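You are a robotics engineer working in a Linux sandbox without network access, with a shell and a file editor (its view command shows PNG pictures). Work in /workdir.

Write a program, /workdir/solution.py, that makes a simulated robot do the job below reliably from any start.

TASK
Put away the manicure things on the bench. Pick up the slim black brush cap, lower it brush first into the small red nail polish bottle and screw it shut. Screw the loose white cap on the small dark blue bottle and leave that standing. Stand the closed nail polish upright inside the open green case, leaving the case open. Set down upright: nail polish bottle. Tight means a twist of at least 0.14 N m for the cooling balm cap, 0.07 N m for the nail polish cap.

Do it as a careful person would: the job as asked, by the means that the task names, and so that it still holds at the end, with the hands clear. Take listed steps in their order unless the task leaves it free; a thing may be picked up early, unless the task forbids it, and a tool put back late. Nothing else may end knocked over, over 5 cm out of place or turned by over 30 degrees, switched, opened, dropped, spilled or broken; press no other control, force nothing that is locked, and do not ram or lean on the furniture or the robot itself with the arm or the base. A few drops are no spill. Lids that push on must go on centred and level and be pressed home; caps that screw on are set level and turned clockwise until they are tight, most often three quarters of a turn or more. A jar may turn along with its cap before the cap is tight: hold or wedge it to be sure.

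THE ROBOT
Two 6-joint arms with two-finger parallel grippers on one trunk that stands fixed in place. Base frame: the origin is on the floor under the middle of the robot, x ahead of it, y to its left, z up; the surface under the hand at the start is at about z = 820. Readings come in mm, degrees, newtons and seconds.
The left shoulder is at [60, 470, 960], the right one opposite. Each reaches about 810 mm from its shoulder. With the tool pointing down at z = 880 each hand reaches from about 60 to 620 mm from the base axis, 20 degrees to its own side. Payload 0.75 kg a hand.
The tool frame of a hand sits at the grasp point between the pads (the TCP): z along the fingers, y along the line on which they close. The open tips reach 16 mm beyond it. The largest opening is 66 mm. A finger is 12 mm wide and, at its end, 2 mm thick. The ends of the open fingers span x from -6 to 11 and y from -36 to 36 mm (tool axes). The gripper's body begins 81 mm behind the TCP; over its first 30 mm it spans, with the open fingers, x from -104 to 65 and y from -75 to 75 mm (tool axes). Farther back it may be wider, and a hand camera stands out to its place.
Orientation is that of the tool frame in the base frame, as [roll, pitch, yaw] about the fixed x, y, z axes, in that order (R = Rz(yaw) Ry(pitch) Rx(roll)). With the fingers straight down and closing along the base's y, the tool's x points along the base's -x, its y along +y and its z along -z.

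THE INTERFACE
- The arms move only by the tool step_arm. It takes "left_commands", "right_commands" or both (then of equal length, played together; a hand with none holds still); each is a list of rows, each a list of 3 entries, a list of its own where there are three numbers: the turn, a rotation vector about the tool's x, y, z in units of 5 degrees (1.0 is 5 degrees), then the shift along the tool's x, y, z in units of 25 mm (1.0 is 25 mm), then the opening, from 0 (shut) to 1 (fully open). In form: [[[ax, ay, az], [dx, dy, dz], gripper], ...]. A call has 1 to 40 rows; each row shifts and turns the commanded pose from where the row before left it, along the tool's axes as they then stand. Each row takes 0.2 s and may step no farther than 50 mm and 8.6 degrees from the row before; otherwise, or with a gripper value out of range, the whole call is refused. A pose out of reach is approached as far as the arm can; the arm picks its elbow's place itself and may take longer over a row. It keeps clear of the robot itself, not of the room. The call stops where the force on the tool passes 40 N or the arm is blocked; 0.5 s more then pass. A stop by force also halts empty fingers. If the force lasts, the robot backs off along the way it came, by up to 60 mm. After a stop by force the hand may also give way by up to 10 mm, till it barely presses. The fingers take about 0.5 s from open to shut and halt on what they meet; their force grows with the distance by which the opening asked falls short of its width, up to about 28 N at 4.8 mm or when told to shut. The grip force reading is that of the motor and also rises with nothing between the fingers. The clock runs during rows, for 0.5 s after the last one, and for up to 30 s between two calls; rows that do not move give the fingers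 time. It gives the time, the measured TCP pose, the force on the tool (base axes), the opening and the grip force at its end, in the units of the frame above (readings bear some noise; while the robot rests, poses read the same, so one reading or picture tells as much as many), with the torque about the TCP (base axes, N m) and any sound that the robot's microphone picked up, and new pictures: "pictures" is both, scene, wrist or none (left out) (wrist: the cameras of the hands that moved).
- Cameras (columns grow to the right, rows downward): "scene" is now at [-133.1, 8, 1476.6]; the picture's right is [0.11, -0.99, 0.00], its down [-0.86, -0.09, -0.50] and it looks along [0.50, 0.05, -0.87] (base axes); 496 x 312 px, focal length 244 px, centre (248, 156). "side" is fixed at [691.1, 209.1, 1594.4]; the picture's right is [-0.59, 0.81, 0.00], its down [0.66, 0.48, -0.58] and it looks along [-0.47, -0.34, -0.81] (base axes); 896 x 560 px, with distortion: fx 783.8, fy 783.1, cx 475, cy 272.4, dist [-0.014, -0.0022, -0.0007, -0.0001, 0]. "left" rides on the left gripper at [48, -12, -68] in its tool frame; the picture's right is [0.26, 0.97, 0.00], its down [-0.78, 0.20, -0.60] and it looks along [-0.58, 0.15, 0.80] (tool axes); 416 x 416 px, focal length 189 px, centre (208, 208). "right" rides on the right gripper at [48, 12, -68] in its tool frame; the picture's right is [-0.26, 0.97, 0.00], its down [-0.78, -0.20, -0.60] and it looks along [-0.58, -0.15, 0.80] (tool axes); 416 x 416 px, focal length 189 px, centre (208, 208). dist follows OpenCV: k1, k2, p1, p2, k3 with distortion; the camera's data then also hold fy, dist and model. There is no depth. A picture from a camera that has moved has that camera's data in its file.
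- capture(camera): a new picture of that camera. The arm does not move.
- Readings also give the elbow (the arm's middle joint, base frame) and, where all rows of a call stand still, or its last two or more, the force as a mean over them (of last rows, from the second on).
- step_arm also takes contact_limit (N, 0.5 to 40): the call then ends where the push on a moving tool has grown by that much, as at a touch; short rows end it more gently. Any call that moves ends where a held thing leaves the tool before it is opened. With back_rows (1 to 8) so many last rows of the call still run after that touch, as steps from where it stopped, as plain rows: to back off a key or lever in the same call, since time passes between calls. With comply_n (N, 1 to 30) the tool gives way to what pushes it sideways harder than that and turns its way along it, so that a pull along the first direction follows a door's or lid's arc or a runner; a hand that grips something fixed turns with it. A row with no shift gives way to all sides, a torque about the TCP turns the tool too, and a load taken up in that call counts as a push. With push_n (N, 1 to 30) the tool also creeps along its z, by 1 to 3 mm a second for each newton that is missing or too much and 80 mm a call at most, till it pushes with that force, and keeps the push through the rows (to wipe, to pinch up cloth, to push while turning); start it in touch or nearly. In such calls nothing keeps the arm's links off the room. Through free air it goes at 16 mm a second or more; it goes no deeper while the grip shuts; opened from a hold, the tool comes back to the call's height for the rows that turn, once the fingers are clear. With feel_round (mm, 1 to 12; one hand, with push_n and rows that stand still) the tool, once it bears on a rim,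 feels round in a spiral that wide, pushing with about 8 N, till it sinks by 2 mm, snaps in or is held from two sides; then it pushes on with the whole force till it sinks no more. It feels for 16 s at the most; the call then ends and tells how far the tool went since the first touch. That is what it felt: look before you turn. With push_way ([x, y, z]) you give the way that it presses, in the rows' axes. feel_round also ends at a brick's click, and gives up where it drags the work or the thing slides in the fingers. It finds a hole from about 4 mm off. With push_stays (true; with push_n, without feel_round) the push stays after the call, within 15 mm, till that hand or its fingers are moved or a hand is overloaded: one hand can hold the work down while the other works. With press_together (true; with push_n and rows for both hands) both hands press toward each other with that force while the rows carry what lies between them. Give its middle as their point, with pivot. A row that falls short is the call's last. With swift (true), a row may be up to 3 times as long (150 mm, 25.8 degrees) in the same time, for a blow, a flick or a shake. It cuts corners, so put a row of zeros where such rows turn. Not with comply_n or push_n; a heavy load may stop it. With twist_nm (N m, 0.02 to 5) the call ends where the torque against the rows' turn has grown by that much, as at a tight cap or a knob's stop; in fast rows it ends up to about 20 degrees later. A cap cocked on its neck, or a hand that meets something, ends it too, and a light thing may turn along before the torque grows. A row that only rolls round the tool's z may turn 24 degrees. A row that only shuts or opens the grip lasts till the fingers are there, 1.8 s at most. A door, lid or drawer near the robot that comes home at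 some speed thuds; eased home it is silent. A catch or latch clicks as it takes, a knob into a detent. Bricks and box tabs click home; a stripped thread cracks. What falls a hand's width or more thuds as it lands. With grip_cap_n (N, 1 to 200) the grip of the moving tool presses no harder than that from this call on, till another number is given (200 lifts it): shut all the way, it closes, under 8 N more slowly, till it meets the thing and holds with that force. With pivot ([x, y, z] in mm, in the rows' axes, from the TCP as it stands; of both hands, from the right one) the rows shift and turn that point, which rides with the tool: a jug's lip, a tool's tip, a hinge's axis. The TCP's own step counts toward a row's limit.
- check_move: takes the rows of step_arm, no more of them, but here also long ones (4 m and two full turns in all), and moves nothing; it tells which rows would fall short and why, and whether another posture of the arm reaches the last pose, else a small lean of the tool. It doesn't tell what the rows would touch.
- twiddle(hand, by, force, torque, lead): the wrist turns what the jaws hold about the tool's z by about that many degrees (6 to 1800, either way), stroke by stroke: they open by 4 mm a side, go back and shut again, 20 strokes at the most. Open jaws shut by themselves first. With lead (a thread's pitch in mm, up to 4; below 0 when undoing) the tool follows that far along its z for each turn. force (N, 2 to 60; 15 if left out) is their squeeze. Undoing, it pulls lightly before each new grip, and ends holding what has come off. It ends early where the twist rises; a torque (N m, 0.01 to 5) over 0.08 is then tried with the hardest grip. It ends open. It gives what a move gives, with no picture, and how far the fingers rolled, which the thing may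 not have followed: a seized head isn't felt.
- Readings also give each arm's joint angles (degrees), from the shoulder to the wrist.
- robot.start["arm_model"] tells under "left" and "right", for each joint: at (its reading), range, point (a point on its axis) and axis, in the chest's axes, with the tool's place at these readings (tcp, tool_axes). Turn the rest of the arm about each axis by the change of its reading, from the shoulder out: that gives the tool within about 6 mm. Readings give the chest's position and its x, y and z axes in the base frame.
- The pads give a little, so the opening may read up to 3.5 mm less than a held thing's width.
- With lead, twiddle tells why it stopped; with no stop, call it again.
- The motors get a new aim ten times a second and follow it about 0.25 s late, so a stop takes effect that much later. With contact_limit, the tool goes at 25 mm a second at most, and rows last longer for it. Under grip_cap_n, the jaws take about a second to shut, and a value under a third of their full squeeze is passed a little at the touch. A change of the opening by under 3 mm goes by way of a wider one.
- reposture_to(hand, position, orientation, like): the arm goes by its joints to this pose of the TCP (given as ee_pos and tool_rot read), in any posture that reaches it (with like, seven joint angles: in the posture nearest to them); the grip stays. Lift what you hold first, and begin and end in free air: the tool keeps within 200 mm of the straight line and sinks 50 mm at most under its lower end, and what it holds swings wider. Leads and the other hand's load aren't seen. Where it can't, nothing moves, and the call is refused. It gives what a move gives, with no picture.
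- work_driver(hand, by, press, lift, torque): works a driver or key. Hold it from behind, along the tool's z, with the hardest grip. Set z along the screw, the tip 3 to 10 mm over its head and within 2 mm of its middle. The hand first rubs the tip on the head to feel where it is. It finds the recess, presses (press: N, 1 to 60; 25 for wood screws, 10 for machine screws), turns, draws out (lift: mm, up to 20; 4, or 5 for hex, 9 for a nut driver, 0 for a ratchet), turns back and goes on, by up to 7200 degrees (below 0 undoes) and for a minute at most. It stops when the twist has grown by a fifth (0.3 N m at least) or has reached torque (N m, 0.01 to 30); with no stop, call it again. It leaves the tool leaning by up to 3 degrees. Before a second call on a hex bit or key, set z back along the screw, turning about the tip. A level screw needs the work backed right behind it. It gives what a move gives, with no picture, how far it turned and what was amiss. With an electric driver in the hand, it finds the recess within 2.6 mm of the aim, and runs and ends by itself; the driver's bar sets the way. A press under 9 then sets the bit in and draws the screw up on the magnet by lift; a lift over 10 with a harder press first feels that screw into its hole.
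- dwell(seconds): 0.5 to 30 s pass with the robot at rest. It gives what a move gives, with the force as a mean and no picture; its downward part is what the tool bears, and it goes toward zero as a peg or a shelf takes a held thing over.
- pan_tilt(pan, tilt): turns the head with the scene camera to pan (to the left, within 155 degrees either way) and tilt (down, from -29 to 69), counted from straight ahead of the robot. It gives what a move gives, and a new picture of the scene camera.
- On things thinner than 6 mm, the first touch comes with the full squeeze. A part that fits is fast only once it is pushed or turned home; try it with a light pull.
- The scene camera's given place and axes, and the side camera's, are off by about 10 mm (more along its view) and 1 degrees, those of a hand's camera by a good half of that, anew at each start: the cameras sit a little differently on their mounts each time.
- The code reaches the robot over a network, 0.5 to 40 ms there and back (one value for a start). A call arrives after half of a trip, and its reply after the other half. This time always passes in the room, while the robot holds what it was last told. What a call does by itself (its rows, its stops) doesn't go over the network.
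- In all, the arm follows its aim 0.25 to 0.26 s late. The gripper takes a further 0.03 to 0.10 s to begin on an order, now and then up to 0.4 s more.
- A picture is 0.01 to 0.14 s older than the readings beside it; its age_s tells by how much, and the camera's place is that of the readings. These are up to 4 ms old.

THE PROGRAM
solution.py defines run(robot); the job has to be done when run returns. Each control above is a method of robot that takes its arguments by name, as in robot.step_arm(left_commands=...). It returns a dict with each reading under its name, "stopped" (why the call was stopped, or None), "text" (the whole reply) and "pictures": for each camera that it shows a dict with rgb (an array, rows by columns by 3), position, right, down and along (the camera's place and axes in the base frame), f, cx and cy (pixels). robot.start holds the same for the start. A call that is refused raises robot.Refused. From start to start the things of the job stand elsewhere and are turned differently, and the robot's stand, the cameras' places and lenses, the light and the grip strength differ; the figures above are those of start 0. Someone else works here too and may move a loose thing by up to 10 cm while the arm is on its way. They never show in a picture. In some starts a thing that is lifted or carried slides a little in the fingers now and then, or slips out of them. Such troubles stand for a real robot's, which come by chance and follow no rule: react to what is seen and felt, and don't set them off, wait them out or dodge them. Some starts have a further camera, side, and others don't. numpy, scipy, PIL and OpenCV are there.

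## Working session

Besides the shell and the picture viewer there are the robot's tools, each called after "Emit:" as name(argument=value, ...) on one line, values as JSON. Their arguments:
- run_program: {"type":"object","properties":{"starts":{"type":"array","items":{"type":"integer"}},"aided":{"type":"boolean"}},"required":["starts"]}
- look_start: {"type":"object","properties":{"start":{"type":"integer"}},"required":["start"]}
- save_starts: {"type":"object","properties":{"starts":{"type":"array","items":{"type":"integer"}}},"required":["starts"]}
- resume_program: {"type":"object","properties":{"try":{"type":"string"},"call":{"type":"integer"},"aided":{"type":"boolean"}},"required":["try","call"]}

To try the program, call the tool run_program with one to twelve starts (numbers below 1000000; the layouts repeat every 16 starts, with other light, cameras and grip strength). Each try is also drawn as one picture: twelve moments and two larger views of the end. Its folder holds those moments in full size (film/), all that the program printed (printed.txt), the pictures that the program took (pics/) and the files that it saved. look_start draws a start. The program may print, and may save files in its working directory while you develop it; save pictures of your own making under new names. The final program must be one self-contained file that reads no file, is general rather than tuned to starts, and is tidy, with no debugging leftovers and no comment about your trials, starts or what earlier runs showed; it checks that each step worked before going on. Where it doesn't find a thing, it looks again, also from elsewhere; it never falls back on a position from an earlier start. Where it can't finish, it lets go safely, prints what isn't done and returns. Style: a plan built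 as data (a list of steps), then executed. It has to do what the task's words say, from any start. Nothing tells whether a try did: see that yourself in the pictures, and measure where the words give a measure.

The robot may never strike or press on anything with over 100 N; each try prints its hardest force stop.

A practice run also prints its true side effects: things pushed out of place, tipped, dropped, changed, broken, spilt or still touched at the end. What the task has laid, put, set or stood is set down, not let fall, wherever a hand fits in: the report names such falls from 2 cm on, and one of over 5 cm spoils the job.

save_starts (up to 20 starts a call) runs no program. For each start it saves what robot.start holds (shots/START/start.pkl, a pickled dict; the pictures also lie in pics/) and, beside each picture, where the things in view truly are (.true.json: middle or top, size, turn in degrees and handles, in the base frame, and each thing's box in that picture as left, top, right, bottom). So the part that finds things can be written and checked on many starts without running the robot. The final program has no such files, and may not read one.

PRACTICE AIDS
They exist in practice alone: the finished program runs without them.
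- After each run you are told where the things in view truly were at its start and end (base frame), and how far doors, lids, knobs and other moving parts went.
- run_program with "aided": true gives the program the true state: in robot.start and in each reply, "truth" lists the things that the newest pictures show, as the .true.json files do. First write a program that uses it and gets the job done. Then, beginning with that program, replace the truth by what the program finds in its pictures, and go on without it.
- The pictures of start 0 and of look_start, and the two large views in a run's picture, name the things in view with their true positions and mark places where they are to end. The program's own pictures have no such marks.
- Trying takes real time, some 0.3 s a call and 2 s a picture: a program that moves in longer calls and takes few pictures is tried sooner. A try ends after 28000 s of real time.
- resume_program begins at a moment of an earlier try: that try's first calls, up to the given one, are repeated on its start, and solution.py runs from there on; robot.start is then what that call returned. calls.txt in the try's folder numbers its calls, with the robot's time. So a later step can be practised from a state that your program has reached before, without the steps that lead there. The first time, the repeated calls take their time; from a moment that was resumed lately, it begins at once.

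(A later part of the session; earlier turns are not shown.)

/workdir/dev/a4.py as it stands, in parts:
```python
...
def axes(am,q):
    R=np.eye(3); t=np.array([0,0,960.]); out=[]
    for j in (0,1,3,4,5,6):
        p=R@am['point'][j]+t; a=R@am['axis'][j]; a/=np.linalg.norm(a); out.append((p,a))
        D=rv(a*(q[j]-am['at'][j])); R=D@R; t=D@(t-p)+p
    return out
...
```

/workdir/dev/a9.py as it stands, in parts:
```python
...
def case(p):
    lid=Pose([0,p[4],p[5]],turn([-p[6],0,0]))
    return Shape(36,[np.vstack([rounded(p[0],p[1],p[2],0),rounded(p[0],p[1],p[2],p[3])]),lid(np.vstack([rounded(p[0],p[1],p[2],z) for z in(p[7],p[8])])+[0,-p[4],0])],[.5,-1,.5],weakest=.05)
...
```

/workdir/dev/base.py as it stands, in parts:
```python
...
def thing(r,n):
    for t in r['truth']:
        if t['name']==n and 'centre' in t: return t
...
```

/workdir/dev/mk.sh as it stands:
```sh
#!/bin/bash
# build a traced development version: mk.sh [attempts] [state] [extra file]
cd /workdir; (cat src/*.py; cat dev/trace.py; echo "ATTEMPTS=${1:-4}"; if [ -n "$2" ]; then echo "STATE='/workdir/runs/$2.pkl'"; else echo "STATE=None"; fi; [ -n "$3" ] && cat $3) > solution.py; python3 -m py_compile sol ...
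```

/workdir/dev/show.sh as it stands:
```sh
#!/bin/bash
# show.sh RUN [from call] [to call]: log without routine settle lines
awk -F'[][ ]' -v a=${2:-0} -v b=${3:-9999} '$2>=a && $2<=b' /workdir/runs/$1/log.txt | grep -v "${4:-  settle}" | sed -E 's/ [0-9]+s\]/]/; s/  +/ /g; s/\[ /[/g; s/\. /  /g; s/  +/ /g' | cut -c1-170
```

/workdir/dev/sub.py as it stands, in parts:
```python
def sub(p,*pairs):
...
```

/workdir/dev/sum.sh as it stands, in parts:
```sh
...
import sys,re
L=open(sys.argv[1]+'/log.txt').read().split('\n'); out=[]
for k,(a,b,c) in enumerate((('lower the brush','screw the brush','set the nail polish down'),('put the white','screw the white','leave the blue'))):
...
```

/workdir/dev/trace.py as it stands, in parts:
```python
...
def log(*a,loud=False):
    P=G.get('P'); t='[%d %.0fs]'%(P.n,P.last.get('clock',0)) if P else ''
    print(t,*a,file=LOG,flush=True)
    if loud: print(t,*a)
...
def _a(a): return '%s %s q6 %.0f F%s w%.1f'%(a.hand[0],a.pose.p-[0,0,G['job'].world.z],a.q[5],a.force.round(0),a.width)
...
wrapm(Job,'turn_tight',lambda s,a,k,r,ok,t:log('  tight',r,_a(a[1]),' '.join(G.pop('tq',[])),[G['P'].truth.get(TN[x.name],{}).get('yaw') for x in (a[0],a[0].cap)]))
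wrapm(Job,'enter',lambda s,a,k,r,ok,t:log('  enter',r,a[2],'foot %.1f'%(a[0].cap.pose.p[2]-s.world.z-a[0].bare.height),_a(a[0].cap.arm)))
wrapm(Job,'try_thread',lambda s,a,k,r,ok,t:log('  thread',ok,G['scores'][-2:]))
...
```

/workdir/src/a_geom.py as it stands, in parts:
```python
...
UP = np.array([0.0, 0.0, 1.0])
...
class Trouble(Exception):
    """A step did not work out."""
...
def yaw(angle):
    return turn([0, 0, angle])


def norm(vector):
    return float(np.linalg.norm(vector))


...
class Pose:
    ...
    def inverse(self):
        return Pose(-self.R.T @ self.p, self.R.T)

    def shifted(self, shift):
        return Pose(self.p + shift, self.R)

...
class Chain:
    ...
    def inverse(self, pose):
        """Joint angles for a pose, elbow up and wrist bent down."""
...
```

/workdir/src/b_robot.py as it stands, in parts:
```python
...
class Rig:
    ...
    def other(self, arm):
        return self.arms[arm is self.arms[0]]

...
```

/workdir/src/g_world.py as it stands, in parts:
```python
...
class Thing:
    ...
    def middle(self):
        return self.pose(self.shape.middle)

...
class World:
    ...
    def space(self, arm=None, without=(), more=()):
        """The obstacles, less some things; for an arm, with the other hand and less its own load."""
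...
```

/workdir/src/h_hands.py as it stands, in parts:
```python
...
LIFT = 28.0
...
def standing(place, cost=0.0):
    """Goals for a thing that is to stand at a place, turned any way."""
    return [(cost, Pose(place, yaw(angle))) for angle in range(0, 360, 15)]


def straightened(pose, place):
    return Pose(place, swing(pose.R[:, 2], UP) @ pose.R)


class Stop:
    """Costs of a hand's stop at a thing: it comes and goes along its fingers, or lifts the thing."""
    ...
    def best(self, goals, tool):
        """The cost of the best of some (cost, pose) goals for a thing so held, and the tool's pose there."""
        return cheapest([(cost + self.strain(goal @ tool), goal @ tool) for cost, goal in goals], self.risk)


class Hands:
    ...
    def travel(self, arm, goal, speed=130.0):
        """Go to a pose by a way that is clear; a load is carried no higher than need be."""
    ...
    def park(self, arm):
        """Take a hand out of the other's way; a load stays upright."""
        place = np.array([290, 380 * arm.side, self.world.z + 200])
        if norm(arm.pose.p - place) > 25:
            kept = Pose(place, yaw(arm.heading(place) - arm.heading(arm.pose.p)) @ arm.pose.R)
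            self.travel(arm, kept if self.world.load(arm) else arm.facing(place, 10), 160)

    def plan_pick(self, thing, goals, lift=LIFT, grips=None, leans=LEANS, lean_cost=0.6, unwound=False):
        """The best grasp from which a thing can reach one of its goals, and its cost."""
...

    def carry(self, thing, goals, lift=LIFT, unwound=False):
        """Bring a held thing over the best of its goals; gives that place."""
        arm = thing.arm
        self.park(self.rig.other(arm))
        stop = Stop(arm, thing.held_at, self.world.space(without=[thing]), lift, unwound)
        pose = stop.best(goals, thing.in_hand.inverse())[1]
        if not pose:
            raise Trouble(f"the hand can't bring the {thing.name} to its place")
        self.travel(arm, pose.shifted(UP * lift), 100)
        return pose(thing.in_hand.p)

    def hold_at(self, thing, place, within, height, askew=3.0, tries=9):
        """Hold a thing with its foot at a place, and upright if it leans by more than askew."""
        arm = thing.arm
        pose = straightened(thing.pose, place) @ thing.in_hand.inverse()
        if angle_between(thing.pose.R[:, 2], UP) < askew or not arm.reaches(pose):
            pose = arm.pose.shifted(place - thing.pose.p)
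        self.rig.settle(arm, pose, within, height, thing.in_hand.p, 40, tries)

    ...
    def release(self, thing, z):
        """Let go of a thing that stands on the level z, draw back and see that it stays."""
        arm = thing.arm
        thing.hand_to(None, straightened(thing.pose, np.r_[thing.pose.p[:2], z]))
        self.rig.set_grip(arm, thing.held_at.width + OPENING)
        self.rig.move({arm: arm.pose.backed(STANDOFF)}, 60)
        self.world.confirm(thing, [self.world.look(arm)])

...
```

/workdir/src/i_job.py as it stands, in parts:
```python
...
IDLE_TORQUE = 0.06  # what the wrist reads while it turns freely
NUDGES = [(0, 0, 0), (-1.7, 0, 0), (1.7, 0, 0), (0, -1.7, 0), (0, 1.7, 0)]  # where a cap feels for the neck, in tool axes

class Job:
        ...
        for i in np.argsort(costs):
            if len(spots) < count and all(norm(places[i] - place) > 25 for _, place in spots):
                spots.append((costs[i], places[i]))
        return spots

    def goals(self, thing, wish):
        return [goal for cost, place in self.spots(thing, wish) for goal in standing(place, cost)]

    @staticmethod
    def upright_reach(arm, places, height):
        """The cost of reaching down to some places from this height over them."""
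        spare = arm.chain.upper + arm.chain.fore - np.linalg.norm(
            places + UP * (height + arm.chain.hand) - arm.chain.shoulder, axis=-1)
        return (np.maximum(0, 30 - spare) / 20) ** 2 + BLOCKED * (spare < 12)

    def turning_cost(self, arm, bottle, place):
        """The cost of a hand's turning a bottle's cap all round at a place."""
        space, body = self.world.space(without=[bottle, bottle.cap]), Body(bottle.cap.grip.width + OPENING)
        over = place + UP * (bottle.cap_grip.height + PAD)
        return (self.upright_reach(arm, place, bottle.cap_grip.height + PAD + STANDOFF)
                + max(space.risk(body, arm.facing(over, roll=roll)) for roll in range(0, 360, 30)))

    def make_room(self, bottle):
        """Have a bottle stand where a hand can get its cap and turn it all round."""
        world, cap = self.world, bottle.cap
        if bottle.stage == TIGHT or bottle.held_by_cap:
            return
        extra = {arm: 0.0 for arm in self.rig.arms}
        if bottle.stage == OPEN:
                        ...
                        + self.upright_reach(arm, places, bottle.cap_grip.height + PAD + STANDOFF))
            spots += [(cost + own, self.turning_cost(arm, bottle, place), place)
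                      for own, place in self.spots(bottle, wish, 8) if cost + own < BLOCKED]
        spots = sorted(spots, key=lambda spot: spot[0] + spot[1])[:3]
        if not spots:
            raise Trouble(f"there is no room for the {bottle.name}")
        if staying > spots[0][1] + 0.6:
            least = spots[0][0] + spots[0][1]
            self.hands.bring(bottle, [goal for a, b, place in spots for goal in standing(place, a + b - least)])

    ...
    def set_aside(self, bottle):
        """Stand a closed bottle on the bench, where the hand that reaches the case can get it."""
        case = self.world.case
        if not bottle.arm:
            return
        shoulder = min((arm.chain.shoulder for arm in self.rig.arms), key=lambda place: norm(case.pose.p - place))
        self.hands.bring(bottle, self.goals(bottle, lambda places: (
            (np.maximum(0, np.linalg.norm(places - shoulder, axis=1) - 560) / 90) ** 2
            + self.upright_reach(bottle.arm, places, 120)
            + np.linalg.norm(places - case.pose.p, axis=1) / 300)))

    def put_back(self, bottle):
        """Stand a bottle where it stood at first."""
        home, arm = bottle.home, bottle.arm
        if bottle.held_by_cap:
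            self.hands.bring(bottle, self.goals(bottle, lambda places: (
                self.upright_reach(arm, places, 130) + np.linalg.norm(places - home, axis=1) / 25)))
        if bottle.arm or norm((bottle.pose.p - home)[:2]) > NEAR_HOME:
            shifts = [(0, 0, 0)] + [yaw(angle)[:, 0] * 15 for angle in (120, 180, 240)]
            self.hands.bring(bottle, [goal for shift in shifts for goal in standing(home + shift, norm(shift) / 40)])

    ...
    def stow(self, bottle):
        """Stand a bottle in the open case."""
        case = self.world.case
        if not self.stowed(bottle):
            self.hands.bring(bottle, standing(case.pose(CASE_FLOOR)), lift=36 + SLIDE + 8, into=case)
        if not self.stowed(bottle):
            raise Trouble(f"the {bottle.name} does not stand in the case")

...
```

```bash
cd /workdir; dev/show.sh 029_start43 315 345 | cut -c1-150; cat dev/drop.py; cat dev/sub.py
```

```text
[315] fit 0.89 blue bottle [519.2 -62.1 0 ] tilt0.0 | err[-0.8 -0.7 -0.1] tilt0 yaw-113.0 
[315] == (from 278) leave the blue bottle standing in its place rel 255 193
[315] plan nail polish 0.22 left lean12 q6 -9 h53 1.0s
[316] travel r [286.9 -380.4 200.7] q6 -2 F[9 5 3.] w41.1 off [-3.1 -0.4 0.7] 0.0s
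[317] travel l [325.8 22.1 113.3] q6 -9 F[2 -2 6.] w32.5 off [5.4 0.1 -5.3] 0.0s
[318] fit 1.00 nail polish [326 9.8 0 ] tilt0.0 | err[1.1 0.3 0.8] tilt0 yaw120.0 
[324] grip l [324.8 11.5 59 ] q6 -3 F[-4 5 4.] w13.8
[327] travel l [395.1 124.1 124.2] q6 65 F[5 -8 4.] w13.9 off [0.2 -0.9 4.3] 0.1s
[328] fit 0.93 nail polish [395.6 124.2 67.9] tilt1.7 inhand[1.8 -0.3 -3.9] a9.8 w13.9 | err[0.1 0.4 2.6] tilt0 yaw-166.0 
[328] fit 0.78 green case [400.1 124.4 0 ] tilt0.0 | err[2.2 -0.2 0 ] tilt0 yaw-104.0 
[334] lower True foot 2.4 l [398.8 124.3 61.7] q6 68 F[7 -7 20.] w13.8
[335] grip l [396.1 127.2 50.6] q6 68 F[3 -2 8.] w33.2
[337] search True 1 nail polish [399.4 131.1 0 ] tilt0.0 | err[5.4 1.5 -3.2] tilt0 yaw-170.0
[337] fit 0.34 nail polish [399.4 131.1 0 ] tilt0.0 | err[5.4 1.5 -3.2] tilt0 yaw-170.0 
[337] == (from 315) stand the nail polish in the case rel 255 193
[338] travel l [287.7 379.3 203.6] q6 -4 F[11 -6 4.] w33.2 off [-2.3 -0.7 3.6] 0.0s
import os
DROPS={'5':['brush cap','nail polish3','blue bottle3'],'7':['nail polish0','white cap','nail polish3'],'8':['brush cap','white cap','blue bottle3']}[os.getcwd().split('start')[-1]]
_carry=Hands.carry
def carry(self,thing,goals,*a,**k):
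    key=thing.name+str(getattr(thing,'stage',''))
    if key in DROPS:
        DROPS.remove(key); arm=thing.arm; rng=np.random.default_rng(G['P'].n)
        place=G['job'].spots(thing,lambda p:np.linalg.norm(p-[370,-60*(arm.side<0)+60*(arm.side>0),0],axis=1)/20,1)[0][1]
        for _ in range(200):
            pose=arm.facing(place+UP*(thing.held_at.height*.6+38),rng.uniform(55,62),rng.uniform(-150,150),rng.uniform(-50,50))
            if arm.reaches(pose) and self.world.space(arm).risk(self.world.body(arm),pose)<BLOCKED: break
        self.park(self.rig.other(arm)); self.travel(arm,pose); self.rig.set_grip(arm,60); self.rig.move({arm:arm.pose.backed(80)}); self.rig.set_grip(arm,0)
        raise Trouble('test drop of '+key)
    return _carry(self,thing,goals,*a,**k)
Hands.carry=carry
def sub(p,*pairs):
    p='/workdir/'+p; s=open(p).read()
    for a,b in pairs:
        if isinstance(a,tuple):
            i=s.index(a[0]); j=s.index(a[1],i) if a[1] else len(s); s=s[:i]+b+s[j:]
        else:
            assert a in s,(p,a); s=s.replace(a,b)
    open(p,'w').write(s)
```

```bash
cd /workdir; grep -H "TROUBLE\|SOUND\|STOP" runs/0{19,22,23,24,25,29}_*/log.txt | sed 's/runs\///; s/\/log.txt//' | cut -c1-175
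```

```text
019_start4:[34 48s] STOP stopped in row 23 (right hand): the held thing left the tool; the commanded pose is now the measured one
019_start4:[34 48s] TROUBLE make room for the nail polish : a move was stopped in row 23 (right hand): the held thing left the tool; the commanded pose is now the measured one
019_start4:[51 65s] TROUBLE make room for the nail polish : no hand can get at the nail polish
019_start4:[51 65s] TROUBLE make room for the nail polish : no hand can get at the nail polish
019_start4:[51 65s] TROUBLE make room for the nail polish : no hand can get at the nail polish
019_start4:[51 65s] TROUBLE make room for the nail polish : no hand can get at the nail polish
019_start4:[51 65s] TROUBLE make room for the nail polish : no hand can get at the nail polish
022_start10:[132 183s] TROUBLE put the white cap on the blue bottle : the white cap is not where it was
022_start15:[37 50s] TROUBLE lower the brush cap into the nail polish : the nail polish is not where it was
022_start15:[177 250s] TROUBLE tighten the white cap : the blue bottle can't be made out in the fingers
022_start15:[182 260s] TROUBLE tighten the white cap : the blue bottle can't be made out in the fingers
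022_start15:[241 332s] TROUBLE find the things : the blue bottle is nowhere to be seen
022_start15:[275 370s] TROUBLE find the things : the blue bottle is nowhere to be seen
022_start15:[329 436s] TROUBLE tighten the white cap : the blue bottle is not where it was
022_start8:[27 39s] TROUBLE make room for the nail polish : the nail polish is not where it was
022_start8:[29 45s] TROUBLE make room for the nail polish : the nail polish is not where it was
023_start16:[28 42s] TROUBLE make room for the nail polish : the nail polish is not where it was
023_start17:[55 69s] TROUBLE lower the brush cap into the nail polish : the brush cap did not go level onto the neck
023_start17:[58 77s] TROUBLE lower the brush cap into the nail polish : the nail polish is not where it was
023_start17:[89 121s] TROUBLE right what has fallen : the brush cap is not where it was
023_start17:[122 157s] TROUBLE find the things : the brush cap is nowhere to be seen
023_start17:[142 185s] TROUBLE right what has fallen : the brush cap is not where it was
023_start17:[178 231s] TROUBLE make room for the nail polish : the nail polish is not where it was
023_start18:[53 68s] TROUBLE lower the brush cap into the nail polish : the brush cap did not go level onto the neck
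023_start18:[56 78s] TROUBLE lower the brush cap into the nail polish : the nail polish is not where it was
023_start18:[84 116s] TROUBLE right what has fallen : the brush cap is not where it was
023_start18:[103 142s] TROUBLE right what has fallen : the brush cap is not where it was
023_start18:[139 189s] TROUBLE right what has fallen : the brush cap is not where it was
023_start18:[175 234s] TROUBLE right what has fallen : the brush cap is not where it was
024_start33:[219 260s] TROUBLE put the white cap on the blue bottle : the white cap does not find the neck
024_start33:[300 322s] TROUBLE put the white cap on the blue bottle : the white cap does not find the neck
024_start39:[27 37s] TROUBLE make room for the nail polish : the nail polish is not as it was
024_start39:[30 48s] TROUBLE make room for the nail polish : the nail polish is not as it was
025_start40:[252 295s] TROUBLE put the white cap on the blue bottle : the white cap does not find the neck
029_start42:[146 191s] STOP stopped in row 16 (right hand): the held thing left the tool; the commanded pose is now the measured one
029_start42:[146 191s] TROUBLE set the nail polish down : a move was stopped in row 16 (right hand): the held thing left the tool; the commanded pose is now the measured one
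029_start42:[315 414s] STOP stopped in row 7 (left hand): the held thing left the tool; the commanded pose is now the measured one
029_start42:[315 414s] TROUBLE stand the nail polish in the case : a move was stopped in row 7 (left hand): the held thing left the tool; the commanded pose is now the measure
029_start42:[368 490s] TROUBLE stand the nail polish in the case : no hand can get at the nail polish
029_start42:[384 506s] TROUBLE stand the nail polish in the case : no hand can get at the nail polish
029_start42:[384 506s] TROUBLE stand the nail polish in the case : no hand can get at the nail polish
029_start42:[401 526s] TROUBLE stand the nail polish in the case : no hand can get at the nail polish
029_start42:[401 526s] TROUBLE stand the nail polish in the case : no hand can get at the nail polish
029_start43:[209 250s] TROUBLE put the white cap on the blue bottle : the white cap does not find the neck
029_start45:[120 169s] STOP stopped in row 5 (right hand): the held thing left the tool; the commanded pose is now the measured one
029_start45:[120 169s] TROUBLE make room for the blue bottle : a move was stopped in row 5 (right hand): the held thing left the tool; the commanded pose is now the measured o
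029_start45:[213 302s] TROUBLE leave the blue bottle standing in its place : the blue bottle is not as it was
029_start48:[27 41s] TROUBLE make room for the nail polish : the nail polish is not as it was
029_start48:[242 296s] TROUBLE put the white cap on the blue bottle : the white cap does not find the neck
```

```bash
cd /workdir/dev; cat > x.py <<'E'
from sub import sub
sub('src/i_job.py',
("NUDGES = [(0, 0, 0), (-1.7, 0, 0), (1.7, 0, 0), (0, -1.7, 0), (0, 1.7, 0)]  # where a cap feels for the neck, in tool axes",
 "# Where a cap feels for the neck, in tool axes.\nNUDGES = [np.zeros(3)] + [1.4 * yaw(angle)[:, 0] for angle in (0, 180, 60, 240, 120, 300)]"),
("""    def turning_cost(self""",'''    @staticmethod
    def leaning_reach(arm, places):
        """The cost of reaching some places with a hand that may lean."""
        return (np.maximum(0, np.linalg.norm(places - arm.chain.shoulder, axis=-1) - 560) / 90) ** 2

    def bring(self, thing, goals, lift=LIFT, into=None):
        """Stand a thing at one of its goals; if no one hand can, by way of a spot that both reach."""
        if not self.hands.can_bring(thing, goals, lift):
            self.hands.bring(thing, self.goals(thing, lambda places: sum(
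                self.leaning_reach(arm, places) for arm in self.rig.arms)))
        self.hands.bring(thing, goals, lift, into)

    def turning_cost(self'''),
("            self.hands.bring(bottle, [goal for a, b, place","            self.bring(bottle, [goal for a, b, place"),
(("        shoulder = min((arm.chain.shoulder","    def put_back"),'''        arm = min(self.rig.arms, key=lambda arm: norm(case.pose.p - arm.chain.shoulder))
        self.hands.bring(bottle, self.goals(bottle, lambda places: (
            self.leaning_reach(arm, places) + self.upright_reach(bottle.arm, places, 120)
            + np.linalg.norm(places - case.pose.p, axis=1) / 300)))

'''),
("            self.hands.bring(bottle, [goal for shift in","            self.bring(bottle, [goal for shift in"),
("            self.hands.bring(bottle, standing(case.pose","            self.bring(bottle, standing(case.pose"),
)
sub('src/h_hands.py',
(("    def carry(self, thing","    def hold_at"),'''    def plan_carry(self, thing, goals, lift=LIFT, unwound=False):
        """The tool's pose that has a held thing at the best of its goals, if any is in reach."""
        stop = Stop(thing.arm, thing.held_at, self.world.space(without=[thing]), lift, unwound)
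        return stop.best(goals, thing.in_hand.inverse())[1]

    def can_bring(self, thing, goals, lift=LIFT):
        return bool(self.plan_carry(thing, goals, lift) if thing.arm else self.plan_pick(thing, goals, lift)[1])

    def carry(self, thing, goals, lift=LIFT, unwound=False):
        """Bring a held thing over the best of its goals; gives that place."""
        self.park(self.rig.other(thing.arm))
        pose = self.plan_carry(thing, goals, lift, unwound)
        if not pose:
            raise Trouble(f"the hand can't bring the {thing.name} to its place")
        self.travel(thing.arm, pose.shifted(UP * lift), 100)
        return pose(thing.in_hand.p)

'''),
("straightened(thing.pose, np.r_[thing.pose.p[:2], z]))","straightened(thing.pose, np.r_[thing.middle[:2], z]))"),
)
sub('dev/trace.py',
("""log('  enter',r,a[2],'foot %.1f'%(a[0].cap.pose.p[2]-s.world.z-a[0].bare.height),_a(a[0].cap.arm)))""",
 """log('  enter',r,a[0].name[0],a[2],'at',a[0].cap.arm.pose.R.T@(a[0].cap.pose.p-a[0].pose(UP*a[0].bare.height)),_a(a[0].cap.arm)))"""))
E
python3 x.py; cd ..; ls runs/029_start42/state_*; dev/mk.sh 8 029_start42/state_368
```

```text
runs/029_start42/state_104.pkl
runs/029_start42/state_144.pkl
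runs/029_start42/state_146.pkl
runs/029_start42/state_163.pkl
runs/029_start42/state_198.pkl
runs/029_start42/state_231.pkl
runs/029_start42/state_239.pkl
runs/029_start42/state_24.pkl
runs/029_start42/state_290.pkl
runs/029_start42/state_301.pkl
runs/029_start42/state_315.pkl
runs/029_start42/state_332.pkl
runs/029_start42/state_368.pkl
runs/029_start42/state_384.pkl
runs/029_start42/state_401.pkl
runs/029_start42/state_52.pkl
runs/029_start42/state_96.pkl
```

Emit:
resume_program(try="029_start42", call=368, aided=true)

```text
start 42: the program ran to its end; ended at 580 s after 68 calls; force stops 0; side effects: none; picture: runs/031_start42/film.png
truly, at the start (base frame, mm): nail polish bottle middle [456.0, -208.0, 837.0], turned -121.0 degrees; cooling balm bottle middle [338.0, 62.0, 854.0], turned -95.0 degrees; travel soap case top [321.0, 280.0, 823.0], turned -39.0 degrees; travel soap case lid middle [354.0, 320.0, 887.0], turned to 120.0 degrees (shut 0.0, open 140.0); hand soap pump middle [554.0, 250.0, 975.0], slid to -0.0 (shut 0.0, open 12.0); travel soap case middle [321.0, 280.0, 838.0], turned -39.0 degrees; cooling balm cap middle [340.0, 0.0, 829.0], turned -90.0 degrees; hand soap bottle middle [565.0, 250.0, 886.0], turned -90.0 degrees; nail polish cap middle [400.0, -200.0, 850.0], turned -90.0 degrees; mouthwash bottle middle [555.0, 370.0, 904.0], turned -90.0 degrees; gel nail tip middle [640.0, 174.0, 849.0], turned -90.0 degrees; gel nail tip middle [640.0, 155.0, 849.0], turned -90.0 degrees; gel nail tip middle [640.0, 136.0, 849.0], turned -90.0 degrees; toothbrush key middle [653.0, 350.0, 920.0], slid to -0.0 (shut 0.0, open 3.0); gel nail tip middle [640.0, 117.0, 849.0], turned -90.0 degrees; nail tip stand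 middle [640.0, 155.0, 833.0], turned -90.0 degrees
truly, at the end (base frame, mm): nail polish bottle middle [321.0, 277.0, 841.0], turned -101.0 degrees; cooling balm bottle middle [341.0, 59.0, 854.0], turned 28.0 degrees; travel soap case top [321.0, 279.0, 823.0], turned -39.0 degrees; travel soap case lid middle [354.0, 320.0, 887.0], turned to 120.1 degrees (shut 0.0, open 140.0); nail polish cap middle [321.0, 277.0, 862.0], turned 141.0 degrees; travel soap case middle [321.0, 279.0, 838.0], turned -39.0 degrees; mouthwash cap middle [555.0, 370.0, 982.0], turned -90.0 degrees; mouthwash bottle middle [555.0, 370.0, 904.0], turned -90.0 degrees; hand soap pump middle [554.0, 250.0, 975.0], slid to -0.0 (shut 0.0, open 12.0); towel tongs middle [522.0, -455.0, 828.0], turned -90.0 degrees; lipstick cap middle [540.0, -270.0, 871.0], turned -90.0 degrees; lipstick middle [540.0, -270.0, 853.0], turned -90.0 degrees; hand soap bottle middle [565.0, 250.0, 886.0], turned -90.0 degrees; sprung arm of the tongs middle [548.0, -470.0, 828.0], turned to 12.0 degrees (shut 0.0, open 12.0); toothbrush middle [525.0, 534.0, 827.0], turned -86.0 degrees; cooling balm cap middle [341.0, 59.0, 882.0], turned 168.0 degrees
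truly, parts that move: travel soap case lid turns from 0 (shut) to 140 (open) degrees: 120 at the start, 120 to 120.1 on the way, 120.1 at the end; hand soap pump slides from 0 (shut) to 12 (open) mm: -0 at the start, -0 to -0 on the way, -0 at the end; toothbrush key slides from 0 (shut) to 3 (open) mm: -0 at the start, -0 to -0 on the way, -0 at the end; sprung arm of the tongs turns from 0 (shut) to 12 (open) degrees: 12 at the start, 12 to 12 on the way, 12 at the end; right bench drawer slides from 0 (shut) to 400 (open) mm: 0 at the start, 0 to 0 on the way, 0 at the end; wax warmer dial turns from 0 (shut) to 180 (open) degrees: 0 at the start, 0 to 0 on the way, 0 at the end; straightener arm turns from -9 (shut) to 0 (open) degrees: -9 at the start, -9 to -9 on the way, -9 at the end; middle bench drawer slides from 0 (shut) to 400 (open) mm: 0 at the start, 0 to 0 on the way, 0 at the end
The job is done.
```

```bash
cd /workdir; dev/mk.sh 10; tail -3 solution.py
```

```text
wrapm(Job,'regrip',lambda s,a,k,r,ok,t:log('  regrip',ok))
ATTEMPTS=10
STATE=None
```

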